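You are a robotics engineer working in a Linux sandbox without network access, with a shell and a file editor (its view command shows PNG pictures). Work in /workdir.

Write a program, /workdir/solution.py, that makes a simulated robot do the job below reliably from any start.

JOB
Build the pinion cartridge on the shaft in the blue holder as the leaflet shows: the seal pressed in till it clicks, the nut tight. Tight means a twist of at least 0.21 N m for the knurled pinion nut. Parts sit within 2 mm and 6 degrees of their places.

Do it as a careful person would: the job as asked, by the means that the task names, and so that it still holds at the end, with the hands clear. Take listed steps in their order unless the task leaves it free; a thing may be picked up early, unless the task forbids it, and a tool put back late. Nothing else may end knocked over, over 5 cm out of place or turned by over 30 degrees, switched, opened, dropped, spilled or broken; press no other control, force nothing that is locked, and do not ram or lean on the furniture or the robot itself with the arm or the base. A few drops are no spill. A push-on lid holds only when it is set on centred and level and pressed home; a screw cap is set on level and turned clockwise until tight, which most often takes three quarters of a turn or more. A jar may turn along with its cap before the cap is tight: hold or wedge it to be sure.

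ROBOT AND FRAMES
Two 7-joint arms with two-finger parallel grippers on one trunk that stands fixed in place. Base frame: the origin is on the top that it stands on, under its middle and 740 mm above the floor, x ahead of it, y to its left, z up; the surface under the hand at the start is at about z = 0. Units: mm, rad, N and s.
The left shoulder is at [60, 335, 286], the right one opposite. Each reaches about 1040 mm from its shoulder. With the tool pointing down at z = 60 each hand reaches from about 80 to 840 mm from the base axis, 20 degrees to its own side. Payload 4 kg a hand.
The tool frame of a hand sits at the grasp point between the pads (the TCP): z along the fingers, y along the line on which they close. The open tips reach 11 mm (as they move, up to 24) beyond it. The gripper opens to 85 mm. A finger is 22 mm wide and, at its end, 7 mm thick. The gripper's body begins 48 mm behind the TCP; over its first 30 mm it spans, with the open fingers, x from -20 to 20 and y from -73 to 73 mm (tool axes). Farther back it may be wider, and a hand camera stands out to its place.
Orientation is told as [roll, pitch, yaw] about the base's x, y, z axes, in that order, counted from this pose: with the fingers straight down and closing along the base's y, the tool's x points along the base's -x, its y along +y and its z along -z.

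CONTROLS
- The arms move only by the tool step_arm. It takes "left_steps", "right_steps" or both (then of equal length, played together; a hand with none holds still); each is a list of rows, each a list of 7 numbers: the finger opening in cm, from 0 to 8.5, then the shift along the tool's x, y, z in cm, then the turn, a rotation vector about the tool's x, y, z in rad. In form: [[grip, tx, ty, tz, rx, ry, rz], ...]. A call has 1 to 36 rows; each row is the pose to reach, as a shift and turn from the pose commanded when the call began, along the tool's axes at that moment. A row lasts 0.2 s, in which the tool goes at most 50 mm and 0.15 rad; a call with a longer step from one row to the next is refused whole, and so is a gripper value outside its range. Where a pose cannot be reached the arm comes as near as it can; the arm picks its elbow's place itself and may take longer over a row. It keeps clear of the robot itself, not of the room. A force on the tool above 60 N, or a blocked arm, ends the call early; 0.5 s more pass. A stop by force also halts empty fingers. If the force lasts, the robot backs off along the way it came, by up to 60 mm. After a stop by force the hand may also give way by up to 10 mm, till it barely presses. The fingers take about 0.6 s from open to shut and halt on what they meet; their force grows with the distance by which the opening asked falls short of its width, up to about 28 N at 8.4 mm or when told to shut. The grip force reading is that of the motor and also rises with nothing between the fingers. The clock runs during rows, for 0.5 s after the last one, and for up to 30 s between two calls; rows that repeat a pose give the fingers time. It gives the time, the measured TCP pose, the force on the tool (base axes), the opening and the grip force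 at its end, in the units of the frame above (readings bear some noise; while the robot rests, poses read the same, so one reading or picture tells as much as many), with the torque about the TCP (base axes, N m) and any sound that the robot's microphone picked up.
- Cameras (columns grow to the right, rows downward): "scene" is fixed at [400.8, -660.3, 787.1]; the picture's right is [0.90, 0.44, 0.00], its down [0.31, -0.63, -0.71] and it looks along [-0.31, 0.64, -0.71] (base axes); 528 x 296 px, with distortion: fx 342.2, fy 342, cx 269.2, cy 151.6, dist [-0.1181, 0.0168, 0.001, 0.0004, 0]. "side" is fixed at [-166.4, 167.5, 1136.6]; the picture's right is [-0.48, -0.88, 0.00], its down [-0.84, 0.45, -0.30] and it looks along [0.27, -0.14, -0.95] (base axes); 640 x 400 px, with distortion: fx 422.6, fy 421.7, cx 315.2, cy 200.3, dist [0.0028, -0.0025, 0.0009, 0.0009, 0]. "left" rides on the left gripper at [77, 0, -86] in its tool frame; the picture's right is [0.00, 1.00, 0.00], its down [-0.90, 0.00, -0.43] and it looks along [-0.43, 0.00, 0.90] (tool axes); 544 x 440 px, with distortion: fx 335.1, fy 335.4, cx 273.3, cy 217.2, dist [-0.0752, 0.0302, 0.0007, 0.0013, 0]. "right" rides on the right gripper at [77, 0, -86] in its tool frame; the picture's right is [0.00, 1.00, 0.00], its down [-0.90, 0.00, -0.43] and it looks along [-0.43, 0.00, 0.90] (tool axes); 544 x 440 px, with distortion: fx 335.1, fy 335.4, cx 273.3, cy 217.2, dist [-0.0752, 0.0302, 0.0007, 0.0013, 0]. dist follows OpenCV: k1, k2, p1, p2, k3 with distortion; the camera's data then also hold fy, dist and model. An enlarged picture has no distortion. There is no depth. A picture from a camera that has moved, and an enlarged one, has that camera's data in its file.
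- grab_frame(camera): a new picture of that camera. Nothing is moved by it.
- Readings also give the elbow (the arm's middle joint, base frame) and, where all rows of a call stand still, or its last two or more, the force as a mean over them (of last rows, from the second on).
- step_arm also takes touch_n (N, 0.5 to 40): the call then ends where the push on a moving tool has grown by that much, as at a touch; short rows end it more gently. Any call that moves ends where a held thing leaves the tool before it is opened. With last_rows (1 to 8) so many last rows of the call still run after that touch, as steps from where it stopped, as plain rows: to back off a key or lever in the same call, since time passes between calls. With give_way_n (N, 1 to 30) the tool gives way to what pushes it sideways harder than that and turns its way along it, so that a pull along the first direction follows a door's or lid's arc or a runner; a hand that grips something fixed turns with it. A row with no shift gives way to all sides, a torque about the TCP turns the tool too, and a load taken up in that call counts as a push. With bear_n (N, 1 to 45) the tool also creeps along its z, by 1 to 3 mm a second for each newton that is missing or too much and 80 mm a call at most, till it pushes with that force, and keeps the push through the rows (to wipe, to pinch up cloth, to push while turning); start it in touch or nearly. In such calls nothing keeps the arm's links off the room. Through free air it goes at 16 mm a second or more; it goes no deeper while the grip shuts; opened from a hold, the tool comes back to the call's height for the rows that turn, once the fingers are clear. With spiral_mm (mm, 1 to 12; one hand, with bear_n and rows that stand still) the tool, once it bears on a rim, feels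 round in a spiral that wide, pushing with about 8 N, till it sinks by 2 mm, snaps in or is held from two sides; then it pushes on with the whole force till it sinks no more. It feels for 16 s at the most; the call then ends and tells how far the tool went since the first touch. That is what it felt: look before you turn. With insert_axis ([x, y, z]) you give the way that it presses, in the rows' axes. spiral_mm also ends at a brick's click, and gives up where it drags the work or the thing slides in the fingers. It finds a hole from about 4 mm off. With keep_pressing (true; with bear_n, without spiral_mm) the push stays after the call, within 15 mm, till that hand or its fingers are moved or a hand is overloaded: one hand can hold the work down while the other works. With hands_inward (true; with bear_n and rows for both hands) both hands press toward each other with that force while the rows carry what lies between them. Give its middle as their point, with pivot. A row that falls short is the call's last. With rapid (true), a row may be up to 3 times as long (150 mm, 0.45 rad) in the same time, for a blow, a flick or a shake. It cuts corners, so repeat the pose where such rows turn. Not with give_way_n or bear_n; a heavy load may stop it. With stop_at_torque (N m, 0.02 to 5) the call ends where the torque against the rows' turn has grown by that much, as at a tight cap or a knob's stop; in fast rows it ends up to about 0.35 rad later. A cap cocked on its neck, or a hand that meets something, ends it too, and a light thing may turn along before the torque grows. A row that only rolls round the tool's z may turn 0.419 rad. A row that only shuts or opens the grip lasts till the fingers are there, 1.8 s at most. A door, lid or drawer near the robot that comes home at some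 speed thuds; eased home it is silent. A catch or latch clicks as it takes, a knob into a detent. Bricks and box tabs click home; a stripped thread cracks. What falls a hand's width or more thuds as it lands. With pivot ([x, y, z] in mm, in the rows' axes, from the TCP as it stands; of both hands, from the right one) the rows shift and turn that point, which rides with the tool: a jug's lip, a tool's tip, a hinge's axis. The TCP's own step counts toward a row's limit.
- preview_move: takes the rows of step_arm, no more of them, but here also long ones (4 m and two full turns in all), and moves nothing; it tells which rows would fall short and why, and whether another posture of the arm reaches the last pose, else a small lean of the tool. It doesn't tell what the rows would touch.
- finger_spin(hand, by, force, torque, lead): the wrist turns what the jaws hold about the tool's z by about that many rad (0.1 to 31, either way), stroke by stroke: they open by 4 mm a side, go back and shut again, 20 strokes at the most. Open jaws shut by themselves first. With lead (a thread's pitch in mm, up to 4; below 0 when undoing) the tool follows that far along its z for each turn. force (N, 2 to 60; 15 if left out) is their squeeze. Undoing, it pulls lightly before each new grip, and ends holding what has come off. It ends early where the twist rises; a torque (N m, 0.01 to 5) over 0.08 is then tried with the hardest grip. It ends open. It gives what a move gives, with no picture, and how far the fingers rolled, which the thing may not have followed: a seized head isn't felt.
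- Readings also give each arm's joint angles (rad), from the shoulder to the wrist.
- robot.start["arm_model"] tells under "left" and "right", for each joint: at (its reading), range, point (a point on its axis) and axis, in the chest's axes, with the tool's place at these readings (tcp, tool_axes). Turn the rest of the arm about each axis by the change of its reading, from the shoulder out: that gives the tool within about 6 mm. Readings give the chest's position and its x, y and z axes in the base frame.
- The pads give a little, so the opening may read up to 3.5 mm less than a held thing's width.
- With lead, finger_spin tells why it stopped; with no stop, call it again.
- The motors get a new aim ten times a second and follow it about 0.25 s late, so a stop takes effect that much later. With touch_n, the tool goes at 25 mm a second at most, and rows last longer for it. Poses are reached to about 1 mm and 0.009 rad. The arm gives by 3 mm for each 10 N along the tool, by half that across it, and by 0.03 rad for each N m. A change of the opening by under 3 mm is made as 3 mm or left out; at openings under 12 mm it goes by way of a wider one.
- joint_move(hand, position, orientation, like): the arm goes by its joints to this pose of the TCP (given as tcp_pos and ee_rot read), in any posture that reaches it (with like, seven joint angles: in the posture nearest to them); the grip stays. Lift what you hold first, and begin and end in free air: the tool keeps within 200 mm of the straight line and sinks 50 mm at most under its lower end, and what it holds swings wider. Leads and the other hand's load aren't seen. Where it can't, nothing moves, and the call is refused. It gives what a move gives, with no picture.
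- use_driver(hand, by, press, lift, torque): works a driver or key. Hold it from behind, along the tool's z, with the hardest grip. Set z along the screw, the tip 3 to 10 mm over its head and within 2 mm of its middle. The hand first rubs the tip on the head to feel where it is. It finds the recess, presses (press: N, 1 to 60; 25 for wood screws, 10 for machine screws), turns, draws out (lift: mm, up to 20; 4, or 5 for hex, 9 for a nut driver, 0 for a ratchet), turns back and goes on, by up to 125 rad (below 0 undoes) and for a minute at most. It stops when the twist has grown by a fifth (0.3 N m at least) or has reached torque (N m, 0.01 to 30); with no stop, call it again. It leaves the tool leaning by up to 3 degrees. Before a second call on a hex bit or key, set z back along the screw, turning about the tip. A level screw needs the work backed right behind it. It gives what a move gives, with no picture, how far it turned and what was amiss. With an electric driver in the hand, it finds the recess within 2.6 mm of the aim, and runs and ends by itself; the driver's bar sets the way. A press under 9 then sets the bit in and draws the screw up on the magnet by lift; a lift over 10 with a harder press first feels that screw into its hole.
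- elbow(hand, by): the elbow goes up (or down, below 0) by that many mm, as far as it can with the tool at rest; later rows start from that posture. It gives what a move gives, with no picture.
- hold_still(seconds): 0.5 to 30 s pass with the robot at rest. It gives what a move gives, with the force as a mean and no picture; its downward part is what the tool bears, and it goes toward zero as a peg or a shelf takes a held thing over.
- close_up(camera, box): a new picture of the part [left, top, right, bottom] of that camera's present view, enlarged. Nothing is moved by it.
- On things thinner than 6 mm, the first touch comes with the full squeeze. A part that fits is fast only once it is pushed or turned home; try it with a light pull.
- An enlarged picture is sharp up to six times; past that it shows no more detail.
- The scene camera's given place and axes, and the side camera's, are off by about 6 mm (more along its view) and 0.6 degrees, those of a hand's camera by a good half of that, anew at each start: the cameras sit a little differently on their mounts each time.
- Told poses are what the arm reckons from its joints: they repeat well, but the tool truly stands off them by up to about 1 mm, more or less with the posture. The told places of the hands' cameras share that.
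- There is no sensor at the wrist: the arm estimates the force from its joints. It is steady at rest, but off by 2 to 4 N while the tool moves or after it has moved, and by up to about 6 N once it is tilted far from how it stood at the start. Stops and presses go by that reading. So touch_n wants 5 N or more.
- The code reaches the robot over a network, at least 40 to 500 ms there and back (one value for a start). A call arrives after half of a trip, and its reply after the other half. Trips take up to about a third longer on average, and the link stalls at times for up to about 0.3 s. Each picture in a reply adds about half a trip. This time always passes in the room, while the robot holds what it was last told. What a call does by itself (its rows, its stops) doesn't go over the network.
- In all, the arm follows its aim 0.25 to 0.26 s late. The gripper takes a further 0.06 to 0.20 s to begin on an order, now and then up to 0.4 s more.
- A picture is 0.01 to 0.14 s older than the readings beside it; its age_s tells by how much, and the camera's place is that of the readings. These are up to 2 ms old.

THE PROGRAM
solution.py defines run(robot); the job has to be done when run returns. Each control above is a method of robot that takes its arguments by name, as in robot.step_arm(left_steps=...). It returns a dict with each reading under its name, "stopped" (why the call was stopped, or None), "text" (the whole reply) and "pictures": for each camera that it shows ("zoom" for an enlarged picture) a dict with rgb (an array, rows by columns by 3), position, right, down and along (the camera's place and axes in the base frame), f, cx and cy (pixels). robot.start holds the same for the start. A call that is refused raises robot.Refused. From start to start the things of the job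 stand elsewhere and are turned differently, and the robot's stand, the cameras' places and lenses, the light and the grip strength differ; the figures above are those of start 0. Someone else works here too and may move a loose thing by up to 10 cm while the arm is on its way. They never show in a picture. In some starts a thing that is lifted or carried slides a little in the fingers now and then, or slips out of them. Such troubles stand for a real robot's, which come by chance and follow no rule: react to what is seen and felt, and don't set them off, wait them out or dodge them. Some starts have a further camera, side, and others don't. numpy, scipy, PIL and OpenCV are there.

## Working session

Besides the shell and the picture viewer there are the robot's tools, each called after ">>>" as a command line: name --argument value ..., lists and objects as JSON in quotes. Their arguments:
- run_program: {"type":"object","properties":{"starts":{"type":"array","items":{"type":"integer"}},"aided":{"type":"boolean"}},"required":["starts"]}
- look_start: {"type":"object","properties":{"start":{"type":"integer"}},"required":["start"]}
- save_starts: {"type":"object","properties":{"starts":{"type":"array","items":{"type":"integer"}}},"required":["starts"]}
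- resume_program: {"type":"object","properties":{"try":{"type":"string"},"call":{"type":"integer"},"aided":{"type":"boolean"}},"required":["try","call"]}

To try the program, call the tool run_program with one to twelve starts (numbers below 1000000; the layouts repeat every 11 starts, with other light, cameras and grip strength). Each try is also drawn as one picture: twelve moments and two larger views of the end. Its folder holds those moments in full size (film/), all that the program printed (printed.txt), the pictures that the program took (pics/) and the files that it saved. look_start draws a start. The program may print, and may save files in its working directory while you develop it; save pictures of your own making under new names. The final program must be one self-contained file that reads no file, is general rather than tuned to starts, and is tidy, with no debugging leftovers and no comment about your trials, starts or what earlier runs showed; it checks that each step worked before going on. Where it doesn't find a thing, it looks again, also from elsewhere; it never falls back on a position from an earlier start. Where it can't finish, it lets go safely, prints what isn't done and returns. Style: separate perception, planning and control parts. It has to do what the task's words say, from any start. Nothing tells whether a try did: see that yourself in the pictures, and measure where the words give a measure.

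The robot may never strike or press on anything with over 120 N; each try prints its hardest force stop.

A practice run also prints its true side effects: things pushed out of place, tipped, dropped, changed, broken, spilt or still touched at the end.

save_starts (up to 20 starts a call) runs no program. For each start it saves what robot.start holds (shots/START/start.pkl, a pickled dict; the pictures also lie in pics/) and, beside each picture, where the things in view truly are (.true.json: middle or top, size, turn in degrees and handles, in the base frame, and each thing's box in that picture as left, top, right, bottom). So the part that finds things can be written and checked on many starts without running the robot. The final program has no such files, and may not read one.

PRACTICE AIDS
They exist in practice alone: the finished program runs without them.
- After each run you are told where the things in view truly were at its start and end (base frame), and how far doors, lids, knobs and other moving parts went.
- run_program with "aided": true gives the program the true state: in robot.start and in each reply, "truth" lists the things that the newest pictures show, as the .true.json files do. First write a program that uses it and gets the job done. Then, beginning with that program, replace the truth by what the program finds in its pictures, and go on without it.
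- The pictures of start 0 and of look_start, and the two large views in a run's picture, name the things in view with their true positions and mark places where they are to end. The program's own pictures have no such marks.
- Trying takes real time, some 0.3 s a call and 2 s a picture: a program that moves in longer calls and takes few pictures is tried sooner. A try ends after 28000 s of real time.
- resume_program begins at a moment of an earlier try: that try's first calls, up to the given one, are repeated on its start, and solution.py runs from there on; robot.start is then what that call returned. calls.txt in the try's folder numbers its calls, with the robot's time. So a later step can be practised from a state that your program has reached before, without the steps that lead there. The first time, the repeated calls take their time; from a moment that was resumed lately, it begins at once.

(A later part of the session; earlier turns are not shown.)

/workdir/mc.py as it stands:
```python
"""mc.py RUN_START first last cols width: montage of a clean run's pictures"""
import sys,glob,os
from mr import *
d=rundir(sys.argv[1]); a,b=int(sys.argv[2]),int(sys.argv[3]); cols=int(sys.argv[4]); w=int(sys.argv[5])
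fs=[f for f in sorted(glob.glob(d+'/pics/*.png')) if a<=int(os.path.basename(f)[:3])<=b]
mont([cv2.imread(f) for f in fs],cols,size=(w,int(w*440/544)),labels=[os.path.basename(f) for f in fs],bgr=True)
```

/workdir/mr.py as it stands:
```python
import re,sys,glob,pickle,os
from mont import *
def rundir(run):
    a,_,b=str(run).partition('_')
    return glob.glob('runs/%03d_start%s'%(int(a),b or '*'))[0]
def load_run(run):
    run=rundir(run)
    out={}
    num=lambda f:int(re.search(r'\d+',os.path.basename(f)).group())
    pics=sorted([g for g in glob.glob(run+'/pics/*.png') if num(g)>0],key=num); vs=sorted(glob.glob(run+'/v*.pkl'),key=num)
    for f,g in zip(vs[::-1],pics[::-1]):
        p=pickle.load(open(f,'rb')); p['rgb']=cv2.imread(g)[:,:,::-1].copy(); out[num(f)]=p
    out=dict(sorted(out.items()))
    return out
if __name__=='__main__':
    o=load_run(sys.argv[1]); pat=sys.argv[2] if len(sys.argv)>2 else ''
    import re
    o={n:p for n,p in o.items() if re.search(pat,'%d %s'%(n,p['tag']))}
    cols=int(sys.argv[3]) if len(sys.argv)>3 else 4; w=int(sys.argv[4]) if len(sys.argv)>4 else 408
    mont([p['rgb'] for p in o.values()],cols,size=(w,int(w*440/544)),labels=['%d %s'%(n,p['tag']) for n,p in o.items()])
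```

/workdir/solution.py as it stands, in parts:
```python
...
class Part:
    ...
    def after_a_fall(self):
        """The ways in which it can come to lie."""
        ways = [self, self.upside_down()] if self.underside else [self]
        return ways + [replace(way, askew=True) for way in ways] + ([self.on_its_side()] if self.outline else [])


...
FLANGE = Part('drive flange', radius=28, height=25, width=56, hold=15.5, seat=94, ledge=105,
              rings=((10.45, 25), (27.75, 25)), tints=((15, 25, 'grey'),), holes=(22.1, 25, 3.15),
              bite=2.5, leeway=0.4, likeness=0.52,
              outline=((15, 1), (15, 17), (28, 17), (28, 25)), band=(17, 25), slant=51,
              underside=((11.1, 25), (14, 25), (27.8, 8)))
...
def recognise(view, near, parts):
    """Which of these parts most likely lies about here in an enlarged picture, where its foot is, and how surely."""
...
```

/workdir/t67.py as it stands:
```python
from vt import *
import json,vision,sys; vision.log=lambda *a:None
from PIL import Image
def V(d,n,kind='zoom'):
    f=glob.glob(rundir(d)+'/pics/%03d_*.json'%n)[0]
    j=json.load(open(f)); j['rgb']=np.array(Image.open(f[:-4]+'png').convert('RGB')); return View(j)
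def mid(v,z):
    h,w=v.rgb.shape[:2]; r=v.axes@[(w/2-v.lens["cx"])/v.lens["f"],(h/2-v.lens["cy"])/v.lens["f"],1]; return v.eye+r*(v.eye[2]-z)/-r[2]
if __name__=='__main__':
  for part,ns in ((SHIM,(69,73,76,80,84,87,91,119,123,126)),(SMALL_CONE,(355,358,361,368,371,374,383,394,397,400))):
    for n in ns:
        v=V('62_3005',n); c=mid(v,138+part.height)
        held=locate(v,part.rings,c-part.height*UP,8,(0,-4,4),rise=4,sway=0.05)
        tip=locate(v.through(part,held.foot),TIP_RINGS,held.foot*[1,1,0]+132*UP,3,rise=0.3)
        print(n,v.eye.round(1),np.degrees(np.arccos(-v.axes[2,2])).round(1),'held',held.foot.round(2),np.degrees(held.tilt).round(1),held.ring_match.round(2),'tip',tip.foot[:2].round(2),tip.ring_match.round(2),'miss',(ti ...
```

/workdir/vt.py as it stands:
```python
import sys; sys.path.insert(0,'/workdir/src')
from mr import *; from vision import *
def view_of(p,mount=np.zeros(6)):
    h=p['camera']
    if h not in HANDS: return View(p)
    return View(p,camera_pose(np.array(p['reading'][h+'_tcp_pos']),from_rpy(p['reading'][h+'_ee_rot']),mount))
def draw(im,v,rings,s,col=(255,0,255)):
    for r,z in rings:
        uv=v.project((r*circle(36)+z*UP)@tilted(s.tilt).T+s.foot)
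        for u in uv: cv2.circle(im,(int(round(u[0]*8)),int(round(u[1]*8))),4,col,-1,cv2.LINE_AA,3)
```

>>> run_program --starts '[5001,5007,6001,6002,6003,6004,6005,6006,6007,6008,6009,6010]'

```text
start 5001: the program ran to its end; ended at 1018 s after 446 calls; force stops 0; side effects: none; picture: runs/070_start5001/film.png
truly, at the start (base frame, mm): brass depth shim middle [341.0, -322.0, 16.0], turned 87.0 degrees; large bearing cone middle [269.0, -73.0, 8.0], turned 72.0 degrees; large bearing cup middle [169.0, -187.0, 7.0], turned 71.0 degrees; black spacer sleeve middle [198.0, -349.0, 11.0], turned 126.0 degrees; red bearing cage middle [56.0, -189.0, 30.0], turned 70.0 degrees; small bearing cup middle [154.0, 67.0, 6.0], turned 63.0 degrees; small bearing cone middle [75.0, 228.0, 8.0], turned 95.0 degrees; black oil slinger middle [345.0, -260.0, 16.0], turned 87.0 degrees; splined drive flange middle [40.0, 129.0, 13.0], turned 77.0 degrees; pinion washer middle [349.0, -202.0, 17.0], turned 87.0 degrees; green oil seal middle [273.0, 104.0, 6.0], turned 109.0 degrees; knurled pinion nut middle [198.0, 291.0, 8.0], turned 92.0 degrees; shim board middle [345.0, -260.0, 8.0], turned 87.0 degrees; pinion shaft middle [170.0, -20.0, 70.0], turned 90.0 degrees
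truly, at the end (base frame, mm): brass depth shim middle [170.0, -20.0, 39.0], turned -177.0 degrees; large bearing cone middle [170.0, -20.0, 47.0], turned 79.0 degrees; large bearing cup middle [170.0, -20.0, 49.0], turned 114.0 degrees; black spacer sleeve middle [170.0, -20.0, 66.0], turned 98.0 degrees; red bearing cage middle [170.0, -20.0, 74.0], turned 79.0 degrees; small bearing cup middle [170.0, -20.0, 83.0], turned 80.0 degrees; small bearing cone middle [170.0, -20.0, 85.0], turned 5.0 degrees; black oil slinger middle [170.0, -20.0, 93.0], turned 122.0 degrees; splined drive flange middle [170.0, -20.0, 106.0], turned 78.0 degrees; pinion washer middle [170.0, -19.0, 120.0], turned 96.0 degrees; green oil seal middle [170.0, -20.0, 101.0], turned 81.0 degrees; knurled pinion nut middle [170.0, -20.0, 129.0], turned -156.0 degrees; pinion shaft middle [170.0, -20.0, 70.0], turned 82.0 degrees; pinion leaflet middle [-174.0, -31.0, 133.0], turned 92.0 degrees; shim board middle [345.0, -260.0, 8.0], turned 87.0 degrees; bolt bin middle [500.0, 705.0, 420.0], turned 0.0 degrees
The cartridge is built.

start 5007: the program ran to its end; ended at 952 s after 433 calls; force stops 0; side effects: none; picture: runs/070_start5007/film.png
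truly, at the start (base frame, mm): brass depth shim middle [223.0, -292.0, 16.0], turned 81.0 degrees; large bearing cone middle [250.0, -22.0, 8.0], turned 69.0 degrees; large bearing cup middle [138.0, -144.0, 7.0], turned 74.0 degrees; black spacer sleeve middle [52.0, -219.0, 11.0], turned 116.0 degrees; red bearing cage middle [-5.0, -131.0, 30.0], turned 99.0 degrees; small bearing cup middle [113.0, 74.0, 6.0], turned 93.0 degrees; small bearing cone middle [163.0, 234.0, 8.0], turned 112.0 degrees; black oil slinger middle [233.0, -230.0, 16.0], turned 81.0 degrees; splined drive flange middle [-16.0, 129.0, 13.0], turned 100.0 degrees; pinion washer middle [241.0, -173.0, 17.0], turned 81.0 degrees; green oil seal middle [222.0, 143.0, 6.0], turned 98.0 degrees; knurled pinion nut middle [315.0, 121.0, 8.0], turned 66.0 degrees; shim board middle [233.0, -230.0, 8.0], turned 81.0 degrees; pinion shaft middle [120.0, -20.0, 70.0], turned 90.0 degrees
truly, at the end (base frame, mm): brass depth shim middle [120.0, -20.0, 39.0], turned 30.0 degrees; large bearing cone middle [120.0, -20.0, 47.0], turned 39.0 degrees; large bearing cup middle [120.0, -20.0, 49.0], turned 63.0 degrees; black spacer sleeve middle [120.0, -20.0, 66.0], turned 100.0 degrees; red bearing cage middle [120.0, -20.0, 74.0], turned 79.0 degrees; small bearing cup middle [120.0, -19.0, 83.0], turned 43.0 degrees; small bearing cone middle [120.0, -20.0, 85.0], turned 144.0 degrees; black oil slinger middle [120.0, -20.0, 93.0], turned 66.0 degrees; splined drive flange middle [120.0, -20.0, 106.0], turned 77.0 degrees; pinion washer middle [120.0, -20.0, 120.0], turned 33.0 degrees; green oil seal middle [120.0, -20.0, 101.0], turned 104.0 degrees; knurled pinion nut middle [120.0, -20.0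, 129.0], turned -143.0 degrees; pinion shaft middle [120.0, -20.0, 70.0], turned 81.0 degrees; shim board middle [233.0, -230.0, 8.0], turned 81.0 degrees; pinion leaflet middle [-196.0, 39.0, 133.0], turned 83.0 degrees; bolt bin middle [450.0, 705.0, 420.0], turned 0.0 degrees
The cartridge is built.

start 6001: the program ran to its end; ended at 933 s after 438 calls; force stops 0; side effects: none; picture: runs/070_start6001/film.png
truly, at the start (base frame, mm): brass depth shim middle [274.0, -258.0, 16.0], turned 82.0 degrees; large bearing cone middle [175.0, -83.0, 8.0], turned 83.0 degrees; large bearing cup middle [193.0, -181.0, 7.0], turned 99.0 degrees; black spacer sleeve middle [12.0, -257.0, 11.0], turned 80.0 degrees; red bearing cage middle [58.0, -151.0, 30.0], turned 73.0 degrees; small bearing cup middle [236.0, 33.0, 6.0], turned 104.0 degrees; small bearing cone middle [165.0, 270.0, 8.0], turned 104.0 degrees; black oil slinger middle [283.0, -196.0, 16.0], turned 82.0 degrees; splined drive flange middle [75.0, 185.0, 13.0], turned 90.0 degrees; pinion washer middle [291.0, -139.0, 17.0], turned 82.0 degrees; green oil seal middle [188.0, 194.0, 6.0], turned 86.0 degrees; knurled pinion nut middle [152.0, 333.0, 8.0], turned 86.0 degrees; shim board middle [283.0, -196.0, 8.0], turned 82.0 degrees
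truly, at the end (base frame, mm): brass depth shim middle [120.0, 30.0, 39.0], turned 45.0 degrees; large bearing cone middle [120.0, 30.0, 47.0], turned 74.0 degrees; large bearing cup middle [120.0, 30.0, 49.0], turned 69.0 degrees; black spacer sleeve middle [120.0, 30.0, 66.0], turned 16.0 degrees; red bearing cage middle [120.0, 30.0, 73.0], turned 80.0 degrees; small bearing cup middle [120.0, 30.0, 83.0], turned 73.0 degrees; small bearing cone middle [120.0, 30.0, 85.0], turned 113.0 degrees; black oil slinger middle [120.0, 30.0, 93.0], turned 31.0 degrees; splined drive flange middle [120.0, 30.0, 106.0], turned 79.0 degrees; pinion washer middle [120.0, 30.0, 120.0], turned 100.0 degrees; green oil seal middle [120.0, 30.0, 101.0], turned 80.0 degrees; knurled pinion nut middle [120.0, 30.0, 129.0], turned -81.0 degrees; pinion shaft middle [120.0, 30.0, 70.0], turned 83.0 degrees; pinion leaflet middle [-209.0, -33.0, 133.0], turned 96.0 degrees; shim board middle [283.0, -196.0, 8.0], turned 82.0 degrees
The cartridge is built.

start 6002: the program ran to its end; ended at 964 s after 452 calls; force stops 0; side effects: none; picture: runs/070_start6002/film.png
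truly, at the start (base frame, mm): brass depth shim middle [341.0, -322.0, 16.0], turned 87.0 degrees; large bearing cone middle [269.0, -73.0, 8.0], turned 72.0 degrees; large bearing cup middle [169.0, -187.0, 7.0], turned 71.0 degrees; black spacer sleeve middle [198.0, -349.0, 11.0], turned 126.0 degrees; red bearing cage middle [56.0, -189.0, 30.0], turned 70.0 degrees; small bearing cup middle [154.0, 67.0, 6.0], turned 63.0 degrees; small bearing cone middle [75.0, 228.0, 8.0], turned 95.0 degrees; black oil slinger middle [345.0, -260.0, 16.0], turned 87.0 degrees; splined drive flange middle [40.0, 129.0, 13.0], turned 77.0 degrees; pinion washer middle [349.0, -202.0, 17.0], turned 87.0 degrees; green oil seal middle [273.0, 104.0, 6.0], turned 109.0 degrees; knurled pinion nut middle [198.0, 291.0, 8.0], turned 92.0 degrees; shim board middle [345.0, -260.0, 8.0], turned 87.0 degrees; pinion shaft middle [170.0, -20.0, 70.0], turned 90.0 degrees
truly, at the end (base frame, mm): brass depth shim middle [170.0, -21.0, 39.0], turned -178.0 degrees; large bearing cone middle [170.0, -21.0, 47.0], turned 79.0 degrees; large bearing cup middle [170.0, -21.0, 49.0], turned 114.0 degrees; black spacer sleeve middle [170.0, -21.0, 66.0], turned 99.0 degrees; red bearing cage middle [170.0, -21.0, 74.0], turned 80.0 degrees; small bearing cup middle [170.0, -20.0, 83.0], turned 83.0 degrees; small bearing cone middle [170.0, -20.0, 85.0], turned 22.0 degrees; black oil slinger middle [170.0, -20.0, 93.0], turned 121.0 degrees; splined drive flange middle [170.0, -20.0, 106.0], turned 78.0 degrees; pinion washer middle [170.0, -20.0, 120.0], turned 89.0 degrees; green oil seal middle [170.0, -21.0, 101.0], turned 81.0 degrees; knurled pinion nut middle [170.0, -20.0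, 129.0], turned -69.0 degrees; pinion shaft middle [170.0, -20.0, 70.0], turned 82.0 degrees; pinion leaflet middle [-174.0, -31.0, 133.0], turned 92.0 degrees; shim board middle [345.0, -260.0, 8.0], turned 87.0 degrees
The cartridge is built.

start 6003: the program ran to its end; ended at 836 s after 405 calls; force stops 0; side effects: none; picture: runs/070_start6003/film.png
truly, at the start (base frame, mm): brass depth shim middle [294.0, -203.0, 16.0], turned 86.0 degrees; large bearing cone middle [284.0, 15.0, 8.0], turned 93.0 degrees; large bearing cup middle [185.0, -135.0, 7.0], turned 78.0 degrees; black spacer sleeve middle [277.0, -264.0, 11.0], turned 100.0 degrees; red bearing cage middle [20.0, -148.0, 30.0], turned 107.0 degrees; small bearing cup middle [113.0, 160.0, 6.0], turned 115.0 degrees; small bearing cone middle [181.0, 285.0, 8.0], turned 121.0 degrees; black oil slinger middle [298.0, -142.0, 16.0], turned 86.0 degrees; splined drive flange middle [14.0, 99.0, 13.0], turned 56.0 degrees; pinion washer middle [302.0, -84.0, 17.0], turned 86.0 degrees; green oil seal middle [231.0, 89.0, 6.0], turned 88.0 degrees; knurled pinion nut middle [315.0, 205.0, 8.0], turned 98.0 degrees; pinion shaft middle [120.0, 30.0, 70.0], turned 90.0 degrees; shim board middle [298.0, -142.0, 8.0], turned 86.0 degrees
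truly, at the end (base frame, mm): brass depth shim middle [120.0, 30.0, 39.0], turned 50.0 degrees; large bearing cone middle [120.0, 30.0, 47.0], turned 71.0 degrees; large bearing cup middle [120.0, 31.0, 49.0], turned 51.0 degrees; black spacer sleeve middle [120.0, 30.0, 66.0], turned 48.0 degrees; red bearing cage middle [120.0, 31.0, 74.0], turned 82.0 degrees; small bearing cup middle [120.0, 31.0, 83.0], turned 149.0 degrees; small bearing cone middle [120.0, 30.0, 85.0], turned 142.0 degrees; black oil slinger middle [120.0, 30.0, 93.0], turned 85.0 degrees; splined drive flange middle [120.0, 30.0, 106.0], turned 20.0 degrees; pinion washer middle [120.0, 30.0, 120.0], turned 98.0 degrees; green oil seal middle [120.0, 31.0, 101.0], turned 98.0 degrees; knurled pinion nut middle [120.0, 30.0, 129.0], turned -29.0 degrees; pinion shaft middle [120.0, 30.0, 70.0], turned 84.0 degrees; pinion leaflet middle [-204.0, 22.0, 133.0], turned 94.0 degrees; shim board middle [298.0, -142.0, 8.0], turned 86.0 degrees
The cartridge is built.

start 6004: the program ran to its end; ended at 816 s after 427 calls; force stops 0; side effects: none; picture: runs/070_start6004/film.png
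truly, at the start (base frame, mm): brass depth shim middle [266.0, -231.0, 16.0], turned 76.0 degrees; large bearing cone middle [169.0, -152.0, 8.0], turned 120.0 degrees; large bearing cup middle [31.0, -109.0, 7.0], turned 89.0 degrees; black spacer sleeve middle [170.0, -234.0, 11.0], turned 68.0 degrees; red bearing cage middle [26.0, -227.0, 30.0], turned 92.0 degrees; small bearing cup middle [235.0, 0.0, 6.0], turned 102.0 degrees; small bearing cone middle [55.0, 201.0, 8.0], turned 99.0 degrees; black oil slinger middle [281.0, -171.0, 16.0], turned 76.0 degrees; splined drive flange middle [13.0, 117.0, 13.0], turned 118.0 degrees; pinion washer middle [294.0, -114.0, 17.0], turned 76.0 degrees; green oil seal middle [254.0, 167.0, 6.0], turned 104.0 degrees; knurled pinion nut middle [175.0, 161.0, 8.0], turned 93.0 degrees; shim board middle [281.0, -171.0, 8.0], turned 76.0 degrees
truly, at the end (base frame, mm): brass depth shim middle [120.0, -20.0, 39.0], turned 31.0 degrees; large bearing cone middle [120.0, -20.0, 47.0], turned 99.0 degrees; large bearing cup middle [120.0, -20.0, 49.0], turned 88.0 degrees; black spacer sleeve middle [120.0, -20.0, 66.0], turned 29.0 degrees; red bearing cage middle [119.0, -20.0, 74.0], turned 20.0 degrees; small bearing cup middle [120.0, -20.0, 83.0], turned 83.0 degrees; small bearing cone middle [120.0, -20.0, 85.0], turned 105.0 degrees; black oil slinger middle [120.0, -20.0, 93.0], turned 30.0 degrees; splined drive flange middle [120.0, -20.0, 106.0], turned 78.0 degrees; pinion washer middle [120.0, -19.0, 120.0], turned 81.0 degrees; green oil seal middle [119.0, -20.0, 101.0], turned 116.0 degrees; knurled pinion nut middle [120.0, -20.0, 129.0], turned -65.0 degrees; pinion shaft middle [120.0, -20.0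, 70.0], turned 82.0 degrees; pinion leaflet middle [-179.0, -46.0, 133.0], turned 89.0 degrees; shim board middle [281.0, -171.0, 8.0], turned 76.0 degrees; lid middle [450.0, 665.0, 74.0], turned 0.0 degrees
The cartridge is built.

start 6005: the program ran to its end; ended at 1076 s after 440 calls; force stops 0; side effects: none; picture: runs/070_start6005/film.png
truly, at the start (base frame, mm): brass depth shim middle [319.0, -270.0, 16.0], turned 73.0 degrees; large bearing cone middle [190.0, -173.0, 8.0], turned 84.0 degrees; large bearing cup middle [225.0, -259.0, 7.0], turned 89.0 degrees; black spacer sleeve middle [316.0, -349.0, 11.0], turned 84.0 degrees; red bearing cage middle [43.0, -132.0, 30.0], turned 74.0 degrees; small bearing cup middle [171.0, 142.0, 6.0], turned 92.0 degrees; small bearing cone middle [85.0, 226.0, 8.0], turned 60.0 degrees; black oil slinger middle [336.0, -211.0, 16.0], turned 73.0 degrees; splined drive flange middle [21.0, 126.0, 13.0], turned 103.0 degrees; pinion washer middle [353.0, -155.0, 17.0], turned 73.0 degrees; green oil seal middle [341.0, 76.0, 6.0], turned 108.0 degrees; knurled pinion nut middle [271.0, 236.0, 8.0], turned 65.0 degrees; shim board middle [336.0, -211.0, 8.0], turned 73.0 degrees; pinion shaft middle [170.0, -20.0, 70.0], turned 90.0 degrees
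truly, at the end (base frame, mm): brass depth shim middle [170.0, -20.0, 39.0], turned 118.0 degrees; large bearing cone middle [170.0, -20.0, 47.0], turned 98.0 degrees; large bearing cup middle [171.0, -20.0, 49.0], turned 127.0 degrees; black spacer sleeve middle [171.0, -20.0, 66.0], turned 132.0 degrees; red bearing cage middle [170.0, -19.0, 74.0], turned 83.0 degrees; small bearing cup middle [170.0, -19.0, 83.0], turned 38.0 degrees; small bearing cone middle [170.0, -20.0, 85.0], turned -50.0 degrees; black oil slinger middle [170.0, -20.0, 93.0], turned 78.0 degrees; splined drive flange middle [170.0, -20.0, 106.0], turned 81.0 degrees; pinion washer middle [170.0, -20.0, 120.0], turned 77.0 degrees; green oil seal middle [170.0, -19.0, 101.0], turned 83.0 degrees; knurled pinion nut middle [170.0, -20.0, 129.0], turned -89.0 degrees; pinion shaft middle [170.0, -20.0, 70.0], turned 85.0 degrees; shim board middle [336.0, -211.0, 8.0], turned 73.0 degrees; pinion leaflet middle [-170.0, -41.0, 133.0], turned 86.0 degrees; bolt bin middle [500.0, 705.0, 420.0], turned 0.0 degrees
The cartridge is built.

start 6006: the program ran to its end; ended at 1362 s after 617 calls; force stops 0; side effects: none; picture: runs/070_start6006/film.png
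truly, at the start (base frame, mm): brass depth shim middle [57.0, 237.0, 16.0], turned -101.0 degrees; large bearing cone middle [201.0, 56.0, 8.0], turned -56.0 degrees; large bearing cup middle [142.0, 145.0, 7.0], turned -68.0 degrees; black spacer sleeve middle [163.0, 240.0, 11.0], turned -126.0 degrees; red bearing cage middle [319.0, 92.0, 30.0], turned -87.0 degrees; small bearing cup middle [164.0, -121.0, 6.0], turned -93.0 degrees; small bearing cone middle [151.0, -262.0, 8.0], turned -102.0 degrees; black oil slinger middle [45.0, 176.0, 16.0], turned -101.0 degrees; splined drive flange middle [255.0, -227.0, 13.0], turned -62.0 degrees; pinion washer middle [33.0, 119.0, 17.0], turned -101.0 degrees; green oil seal middle [90.0, -81.0, 6.0], turned -75.0 degrees; knurled pinion nut middle [158.0, -329.0, 8.0], turned -62.0 degrees; pinion leaflet middle [514.0, -67.0, 133.0], turned -84.0 degrees; pinion shaft middle [180.0, -30.0, 70.0], turned -90.0 degrees; white tray middle [305.0, 585.0, 13.0], turned -90.0 degrees
truly, at the end (base frame, mm): brass depth shim middle [180.0, -31.0, 39.0], turned -92.0 degrees; large bearing cone middle [180.0, -30.0, 47.0], turned -64.0 degrees; large bearing cup middle [180.0, -30.0, 49.0], turned -93.0 degrees; black spacer sleeve middle [180.0, -30.0, 66.0], turned 149.0 degrees; red bearing cage middle [180.0, -29.0, 74.0], turned -111.0 degrees; small bearing cup middle [180.0, -30.0, 84.0], turned -145.0 degrees; small bearing cone middle [180.0, -30.0, 85.0], turned -116.0 degrees; black oil slinger middle [180.0, -30.0, 93.0], turned -132.0 degrees; splined drive flange middle [148.0, -114.0, 18.0], turned -91.0 degrees; pinion washer middle [33.0, 119.0, 17.0], turned -101.0 degrees; green oil seal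 middle [180.0, -29.0, 102.0], turned -75.0 degrees; knurled pinion nut middle [158.0, -329.0, 8.0], turned -62.0 degrees; pinion shaft middle [180.0, -30.0, 70.0], turned -90.0 degrees; shim board middle [45.0, 176.0, 8.0], turned -101.0 degrees; pinion leaflet middle [514.0, -67.0, 133.0], turned -84.0 degrees
Trying to fit the drive flange: the drive flange slipped out of the fingers.
Trying to fit the drive flange: it is no longer where it was.
Trying to fit the drive flange: it is no longer where it was.
Trying to fit the drive flange: it is no longer where it was.
Trying to fit the drive flange: it is no longer where it was.
Trying to fit the drive flange: it is no longer where it was.
Trying to fit the drive flange: it is no longer where it was.
Trying to fit the drive flange: it is no longer where it was.
Trying to fit the drive flange: it is no longer where it was.
Trying to fit the drive flange: it is no longer where it was.
Trying to fit the drive flange: it is no longer where it was.
Trying to fit the drive flange: it is no longer where it was.
Not done: fit the drive flange, fit the washer, fit the nut, tighten the nut.

start 6007: the program ran to its end; ended at 909 s after 478 calls; force stops 0; side effects: none; picture: runs/070_start6007/film.png
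truly, at the start (base frame, mm): large bearing cone middle [146.0, -348.0, 8.0], turned -88.0 degrees; black spacer sleeve middle [232.0, -91.0, 11.0], turned -122.0 degrees; red bearing cage middle [251.0, -283.0, 30.0], turned -67.0 degrees; small bearing cup middle [211.0, -522.0, 6.0], turned -83.0 degrees; small bearing cone middle [124.0, -670.0, 8.0], turned -90.0 degrees; black oil slinger middle [49.0, -170.0, 16.0], turned -75.0 degrees; splined drive flange middle [265.0, -608.0, 13.0], turned -117.0 degrees; pinion washer middle [64.0, -226.0, 17.0], turned -75.0 degrees; green oil seal middle [57.0, -519.0, 6.0], turned -118.0 degrees; knurled pinion nut middle [4.0, -652.0, 8.0], turned -91.0 degrees; pinion leaflet middle [506.0, -463.0, 133.0], turned -83.0 degrees; pinion shaft middle [180.0, -430.0, 70.0], turned -90.0 degrees
truly, at the end (base frame, mm): brass depth shim middle [180.0, -430.0, 39.0], turned -21.0 degrees; large bearing cone middle [180.0, -430.0, 47.0], turned -115.0 degrees; large bearing cup middle [180.0, -430.0, 49.0], turned -85.0 degrees; black spacer sleeve middle [180.0, -430.0, 66.0], turned -85.0 degrees; red bearing cage middle [180.0, -431.0, 74.0], turned -41.0 degrees; small bearing cup middle [180.0, -430.0, 83.0], turned -63.0 degrees; small bearing cone middle [180.0, -430.0, 85.0], turned -131.0 degrees; black oil slinger middle [180.0, -430.0, 93.0], turned -26.0 degrees; splined drive flange middle [180.0, -430.0, 106.0], turned 137.0 degrees; pinion washer middle [179.0, -430.0, 120.0], turned -55.0 degrees; green oil seal middle [180.0, -431.0, 101.0], turned -111.0 degrees; knurled pinion nut middle [180.0, -430.0, 129.0], turned 82.0 degrees; pinion shaft middle [180.0, -430.0, 70.0], turned -99.0 degrees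; pinion leaflet middle [506.0, -463.0, 133.0], turned -83.0 degrees; shim board middle [49.0, -170.0, 8.0], turned -75.0 degrees
The cartridge is built.

start 6008: the program ran to its end; ended at 830 s after 424 calls; force stops 0; side effects: none; picture: runs/070_start6008/film.png
truly, at the start (base frame, mm): brass depth shim middle [223.0, -292.0, 16.0], turned 81.0 degrees; large bearing cone middle [250.0, -22.0, 8.0], turned 69.0 degrees; large bearing cup middle [138.0, -144.0, 7.0], turned 74.0 degrees; black spacer sleeve middle [52.0, -219.0, 11.0], turned 116.0 degrees; red bearing cage middle [-5.0, -131.0, 30.0], turned 99.0 degrees; small bearing cup middle [113.0, 74.0, 6.0], turned 93.0 degrees; small bearing cone middle [163.0, 234.0, 8.0], turned 112.0 degrees; black oil slinger middle [233.0, -230.0, 16.0], turned 81.0 degrees; splined drive flange middle [-16.0, 129.0, 13.0], turned 100.0 degrees; pinion washer middle [241.0, -173.0, 17.0], turned 81.0 degrees; green oil seal middle [222.0, 143.0, 6.0], turned 98.0 degrees; knurled pinion nut middle [315.0, 121.0, 8.0], turned 66.0 degrees
truly, at the end (base frame, mm): brass depth shim middle [120.0, -20.0, 39.0], turned 36.0 degrees; large bearing cone middle [120.0, -20.0, 47.0], turned 41.0 degrees; large bearing cup middle [120.0, -20.0, 49.0], turned 65.0 degrees; black spacer sleeve middle [120.0, -20.0, 66.0], turned 102.0 degrees; red bearing cage middle [120.0, -20.0, 74.0], turned 81.0 degrees; small bearing cup middle [120.0, -20.0, 83.0], turned 44.0 degrees; small bearing cone middle [120.0, -20.0, 85.0], turned 145.0 degrees; black oil slinger middle [120.0, -20.0, 93.0], turned 51.0 degrees; splined drive flange middle [120.0, -20.0, 106.0], turned 80.0 degrees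; pinion washer middle [120.0, -20.0, 120.0], turned 46.0 degrees; green oil seal middle [120.0, -20.0, 101.0], turned 97.0 degrees; knurled pinion nut middle [120.0, -20.0, 129.0], turned -151.0 degrees; pinion shaft middle [120.0, -20.0, 70.0], turned 83.0 degrees; shim board middle [233.0, -230.0, 8.0], turned 81.0 degrees; pinion leaflet middle [-196.0, 39.0, 133.0], turned 83.0 degrees; bolt bin middle [450.0, 705.0, 420.0], turned 0.0 degrees
The cartridge is built.

start 6009: the program ran to its end; ended at 938 s after 413 calls; force stops 0; side effects: none; picture: runs/070_start6009/film.png
truly, at the start (base frame, mm): brass depth shim middle [315.0, -193.0, 16.0], turned 83.0 degrees; large bearing cone middle [323.0, 5.0, 8.0], turned 78.0 degrees; large bearing cup middle [90.0, -76.0, 7.0], turned 118.0 degrees; black spacer sleeve middle [147.0, -293.0, 11.0], turned 117.0 degrees; red bearing cage middle [101.0, -188.0, 30.0], turned 96.0 degrees; small bearing cup middle [202.0, 110.0, 6.0], turned 106.0 degrees; small bearing cone middle [124.0, 195.0, 8.0], turned 96.0 degrees; black oil slinger middle [323.0, -131.0, 16.0], turned 83.0 degrees; splined drive flange middle [9.0, 193.0, 13.0], turned 113.0 degrees; pinion washer middle [330.0, -74.0, 17.0], turned 83.0 degrees; green oil seal middle [285.0, 208.0, 6.0], turned 95.0 degrees; knurled pinion nut middle [283.0, 274.0, 8.0], turned 104.0 degrees; shim board middle [323.0, -131.0, 8.0], turned 83.0 degrees; pinion shaft middle [170.0, 30.0, 70.0], turned 90.0 degrees
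truly, at the end (base frame, mm): brass depth shim middle [170.0, 30.0, 39.0], turned 47.0 degrees; large bearing cone middle [170.0, 30.0, 47.0], turned 37.0 degrees; large bearing cup middle [170.0, 30.0, 49.0], turned 113.0 degrees; black spacer sleeve middle [170.0, 30.0, 66.0], turned 81.0 degrees; red bearing cage middle [170.0, 30.0, 74.0], turned 80.0 degrees; small bearing cup middle [170.0, 30.0, 83.0], turned 117.0 degrees; small bearing cone middle [170.0, 30.0, 85.0], turned 59.0 degrees; black oil slinger middle [170.0, 30.0, 93.0], turned 75.0 degrees; splined drive flange middle [170.0, 30.0, 106.0], turned 78.0 degrees; pinion washer middle [170.0, 30.0, 120.0], turned 117.0 degrees; green oil seal middle [170.0, 30.0, 101.0], turned 72.0 degrees; knurled pinion nut middle [170.0, 30.0, 129.0], turned -143.0 degrees; pinion shaft middle [170.0, 30.0, 70.0], turned 82.0 degrees; shim board middle [323.0, -131.0, 8.0], turned 83.0 degrees; pinion leaflet middle [-159.0, -25.0, 133.0], turned 89.0 degrees
The cartridge is built.

start 6010: the program ran to its end; ended at 935 s after 462 calls; force stops 0; side effects: none; picture: runs/070_start6010/film.png
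truly, at the start (base frame, mm): brass depth shim middle [57.0, -105.0, 16.0], turned -88.0 degrees; large bearing cone middle [140.0, -233.0, 8.0], turned -102.0 degrees; large bearing cup middle [246.0, -100.0, 7.0], turned -108.0 degrees; black spacer sleeve middle [271.0, 12.0, 11.0], turned -52.0 degrees; red bearing cage middle [242.0, -213.0, 30.0], turned -89.0 degrees; small bearing cup middle [246.0, -426.0, 6.0], turned -59.0 degrees; small bearing cone middle [140.0, -547.0, 8.0], turned -82.0 degrees; black oil slinger middle [59.0, -167.0, 16.0], turned -88.0 degrees; splined drive flange middle [228.0, -523.0, 13.0], turned -82.0 degrees; pinion washer middle [61.0, -225.0, 17.0], turned -88.0 degrees; green oil seal middle [62.0, -436.0, 6.0], turned -59.0 degrees; knurled pinion nut middle [11.0, -598.0, 8.0], turned -126.0 degrees; pinion leaflet middle [458.0, -408.0, 133.0], turned -77.0 degrees; pinion shaft middle [180.0, -330.0, 70.0], turned -90.0 degrees
truly, at the end (base frame, mm): brass depth shim middle [181.0, -330.0, 39.0], turned -47.0 degrees; large bearing cone middle [181.0, -330.0, 47.0], turned -164.0 degrees; large bearing cup middle [180.0, -330.0, 49.0], turned -90.0 degrees; black spacer sleeve middle [181.0, -330.0, 66.0], turned -62.0 degrees; red bearing cage middle [180.0, -330.0, 74.0], turned -98.0 degrees; small bearing cup middle [181.0, -330.0, 83.0], turned -84.0 degrees; small bearing cone middle [181.0, -330.0, 85.0], turned -62.0 degrees; black oil slinger middle [181.0, -330.0, 93.0], turned -51.0 degrees; splined drive flange middle [180.0, -330.0, 106.0], turned -159.0 degrees; pinion washer middle [180.0, -330.0, 120.0], turned -74.0 degrees; green oil seal middle [180.0, -330.0, 101.0], turned 11.0 degrees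; knurled pinion nut middle [180.0, -330.0, 129.0], turned 101.0 degrees; pinion shaft middle [180.0, -330.0, 70.0], turned -95.0 degrees; shim board middle [59.0, -167.0, 8.0], turned -88.0 degrees; pinion leaflet middle [458.0, -408.0, 133.0], turned -77.0 degrees
The cartridge is built.
```

```bash
cd /workdir && ls runs/070_start6006/pics | grep png | tail -62 | tr '\n' ' ' && python3 mc.py 70_6006 400 490 6 300
```

```text
506_zoom.png 509_left.png 510_zoom.png 515_zoom.png 520_left.png 521_zoom.png 524_left.png 525_zoom.png 528_left.png 529_zoom.png 534_zoom.png 539_left.png 540_zoom.png 544_left.png 545_zoom.png 548_left.png 549_zoom.png 552_left.png 553_zoom.png 558_zoom.png 563_left.png 564_zoom.png 567_left.png 568_zoom.png 569_zoom.png 570_zoom.png 574_left.png 575_zoom.png 576_zoom.png 580_left.png 581_zoom.png 585_zoom.png 590_left.png 591_zoom.png 594_left.png 595_zoom.png 596_zoom.png 600_left.png 603_left.png 606_left.png 607_zoom.png 616_right.png 623_right.png 624_zoom.png 631_zoom.png 637_left.png 638_zoom.png 641_left.png 642_zoom.png 645_left.png 646_zoom.png 650_zoom.png 656_left.png 657_zoom.png 664_left.png 665_zoom.png 666_zoom.png 667_zoom.png 668_zoom.png 671_left.png 672_zoom.png 676_zoom.png 
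```

View /workdir/m.png

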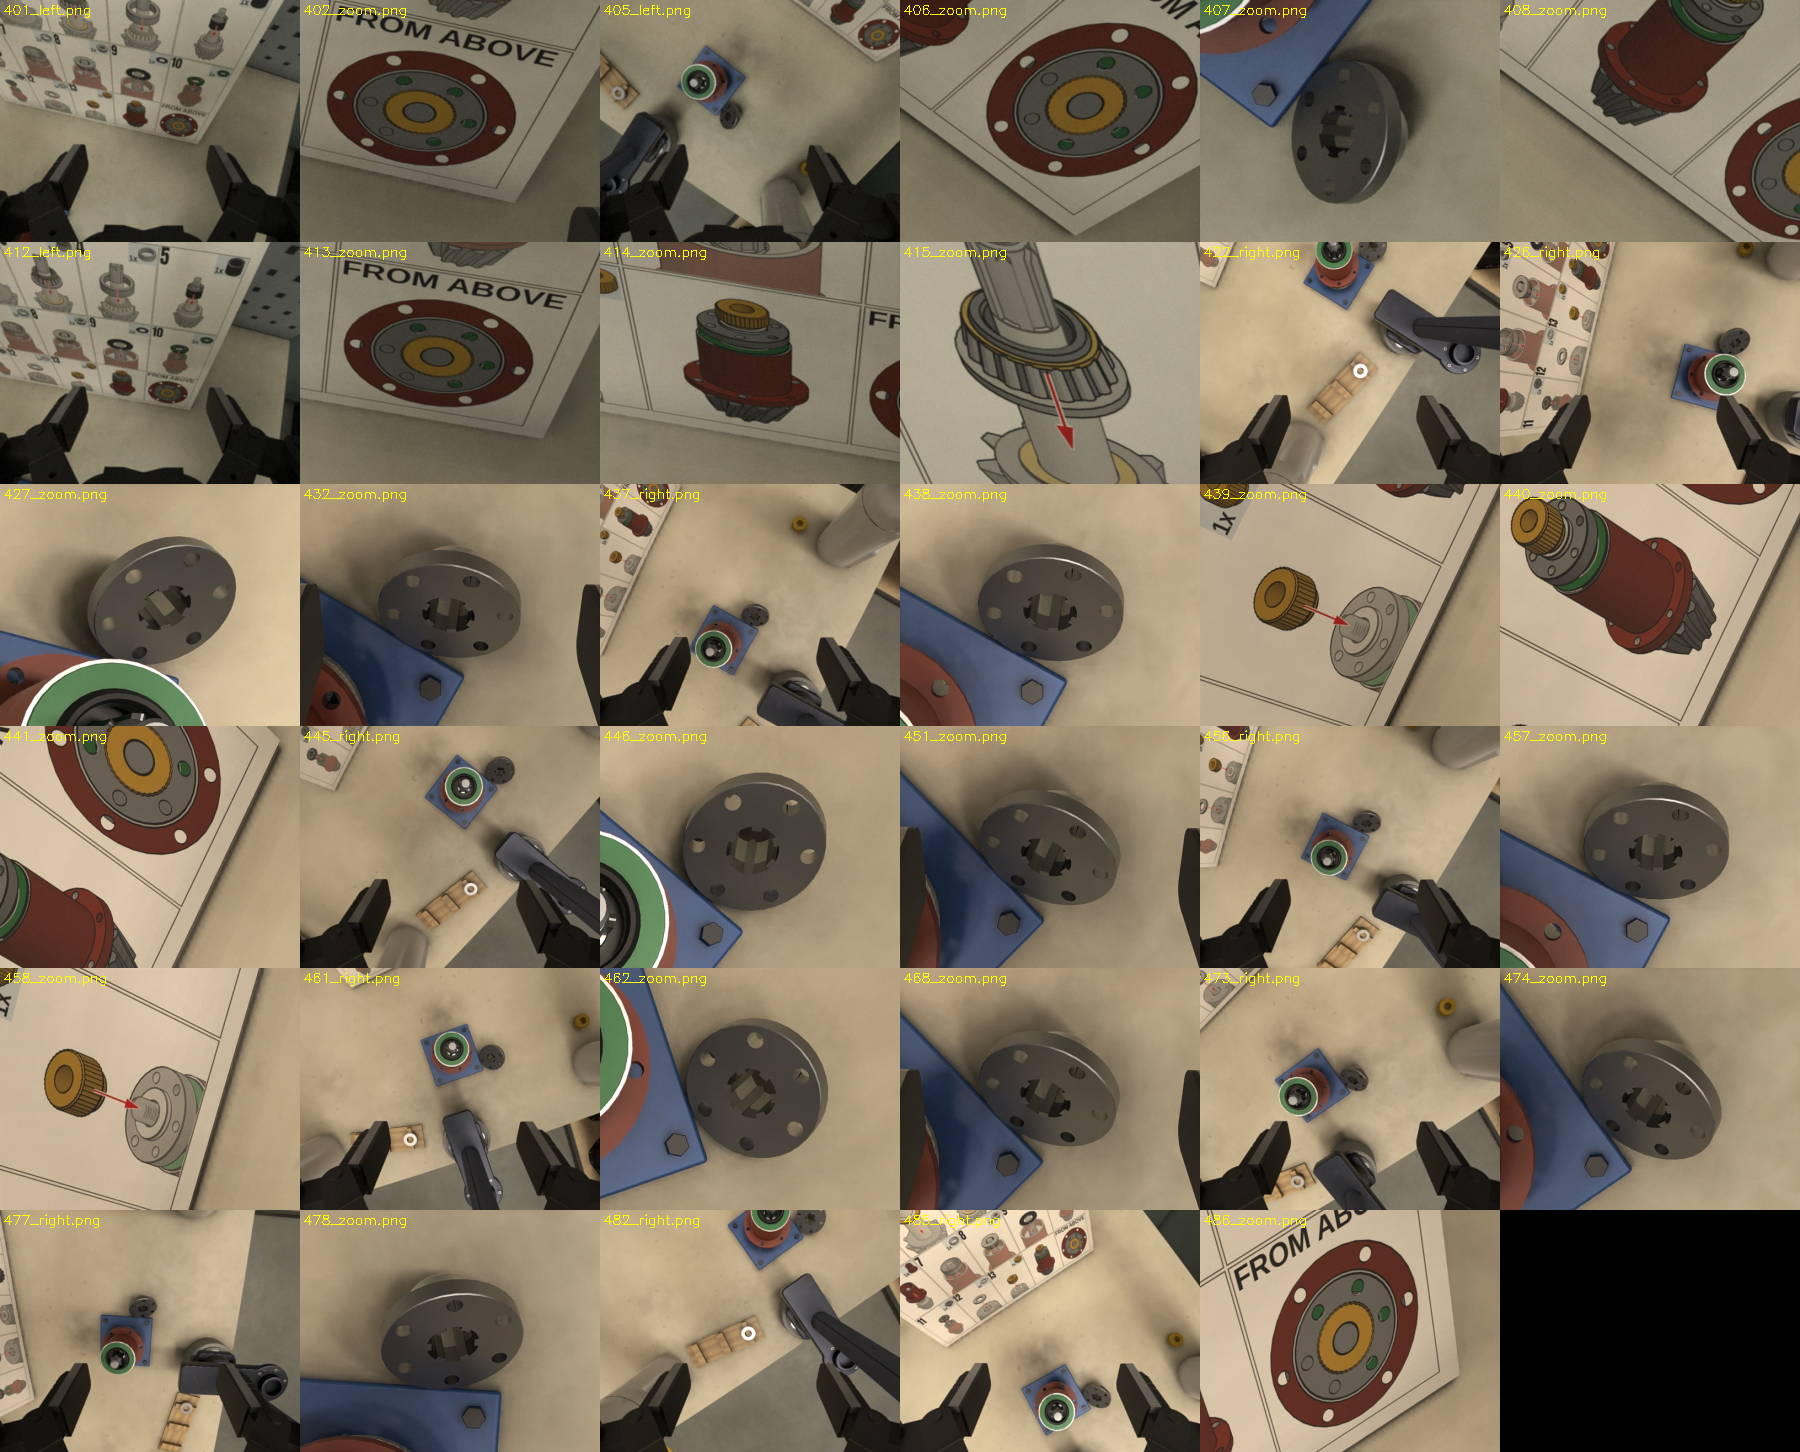

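```bash
cd /workdir && cat > t74.py <<'E'
from t67 import *
for n in (432,451,468,515,534,558):
    v=V('70_6006',n); c=np.array([148.,-114,0])
    print(n,[(w.turn,w.askew,round(float(recognise(v,c,[w])[2]),2)) for w in FLANGE.after_a_fall()])
E
timeout 100 python3 t74.py; cat t62.py; python3 t62.py 070; md5sum solution.py old/solution_070.py runs/070_start6010/solution.py
```

```text
432 [(0.0, False, -0.13), (112, False, -0.09), (0.0, True, -0.23), (112, True, -0.17), (75, False, 0.39)]
451 [(0.0, False, -0.1), (112, False, -0.09), (0.0, True, -0.21), (112, True, -0.21), (75, False, 0.38)]
468 [(0.0, False, -0.09), (112, False, -0.1), (0.0, True, -0.22), (112, True, -0.19), (75, False, 0.38)]
515 [(0.0, False, -0.05), (112, False, -0.02), (0.0, True, -0.19), (112, True, -0.12), (75, False, 0.41)]
534 [(0.0, False, -0.09), (112, False, -0.07), (0.0, True, -0.22), (112, True, -0.15), (75, False, 0.53)]
558 [(0.0, False, -0.09), (112, False, -0.07), (0.0, True, -0.21), (112, True, -0.17), (75, False, 0.52)]
import glob,sys,cv2,os
from mr import *
fs=[]
ds=sorted(glob.glob('runs/%s_start*'%sys.argv[1]))
for d in ds:
    fs.append(sorted(glob.glob(d+'/pics/*_zoom.png'))[-1])
mont([cv2.imread(f) for f in fs],4,size=(300,243),labels=[f.split('/')[1]+' '+os.path.basename(f)[:3] for f in fs],bgr=True)
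for d in ds:
    t=[l.split() for l in open(d+'/calls.txt')]
    sp=[round(float(b[1])-float(a[1]),1) for a,b in zip(t,t[1:]) if len(b)>3 and b[3]=='finger_spin']
    print(d,len(sp),sp)
runs/070_start5001 6 [24.0, 43.4, 43.5, 43.4, 42.2, 21.8]
runs/070_start5007 6 [34.6, 33.9, 33.6, 34.3, 32.3, 13.8]
runs/070_start6001 6 [24.1, 43.3, 43.4, 43.3, 46.2, 21.1]
runs/070_start6002 6 [24.6, 43.7, 43.4, 43.8, 46.8, 21.7]
runs/070_start6003 6 [24.4, 43.4, 43.3, 43.3, 40.3, 21.6]
runs/070_start6004 7 [34.0, 33.3, 33.4, 33.9, 31.7, 13.3, 12.0]
runs/070_start6005 6 [24.6, 44.2, 43.9, 43.6, 44.2, 22.0]
runs/070_start6006 0 []
runs/070_start6007 17 [8.3, 8.3, 8.3, 8.4, 8.5, 8.3, 8.6, 8.4, 8.6, 8.4, 8.4, 8.4, 8.3, 8.5, 10.8, 12.0, 12.0]
runs/070_start6008 6 [34.5, 34.1, 33.9, 33.5, 33.3, 12.3]
runs/070_start6009 7 [34.5, 34.4, 34.4, 34.3, 35.2, 12.5, 13.2]
runs/070_start6010 16 [8.6, 8.4, 8.4, 8.4, 8.4, 8.4, 8.5, 8.5, 8.4, 8.4, 8.1, 8.4, 8.5, 8.4, 18.3, 12.4]
cf23a4dd6c9cb44bafc6ffe272223b5b  solution.py
cf23a4dd6c9cb44bafc6ffe272223b5b  old/solution_070.py
cf23a4dd6c9cb44bafc6ffe272223b5b  runs/070_start6010/solution.py
```

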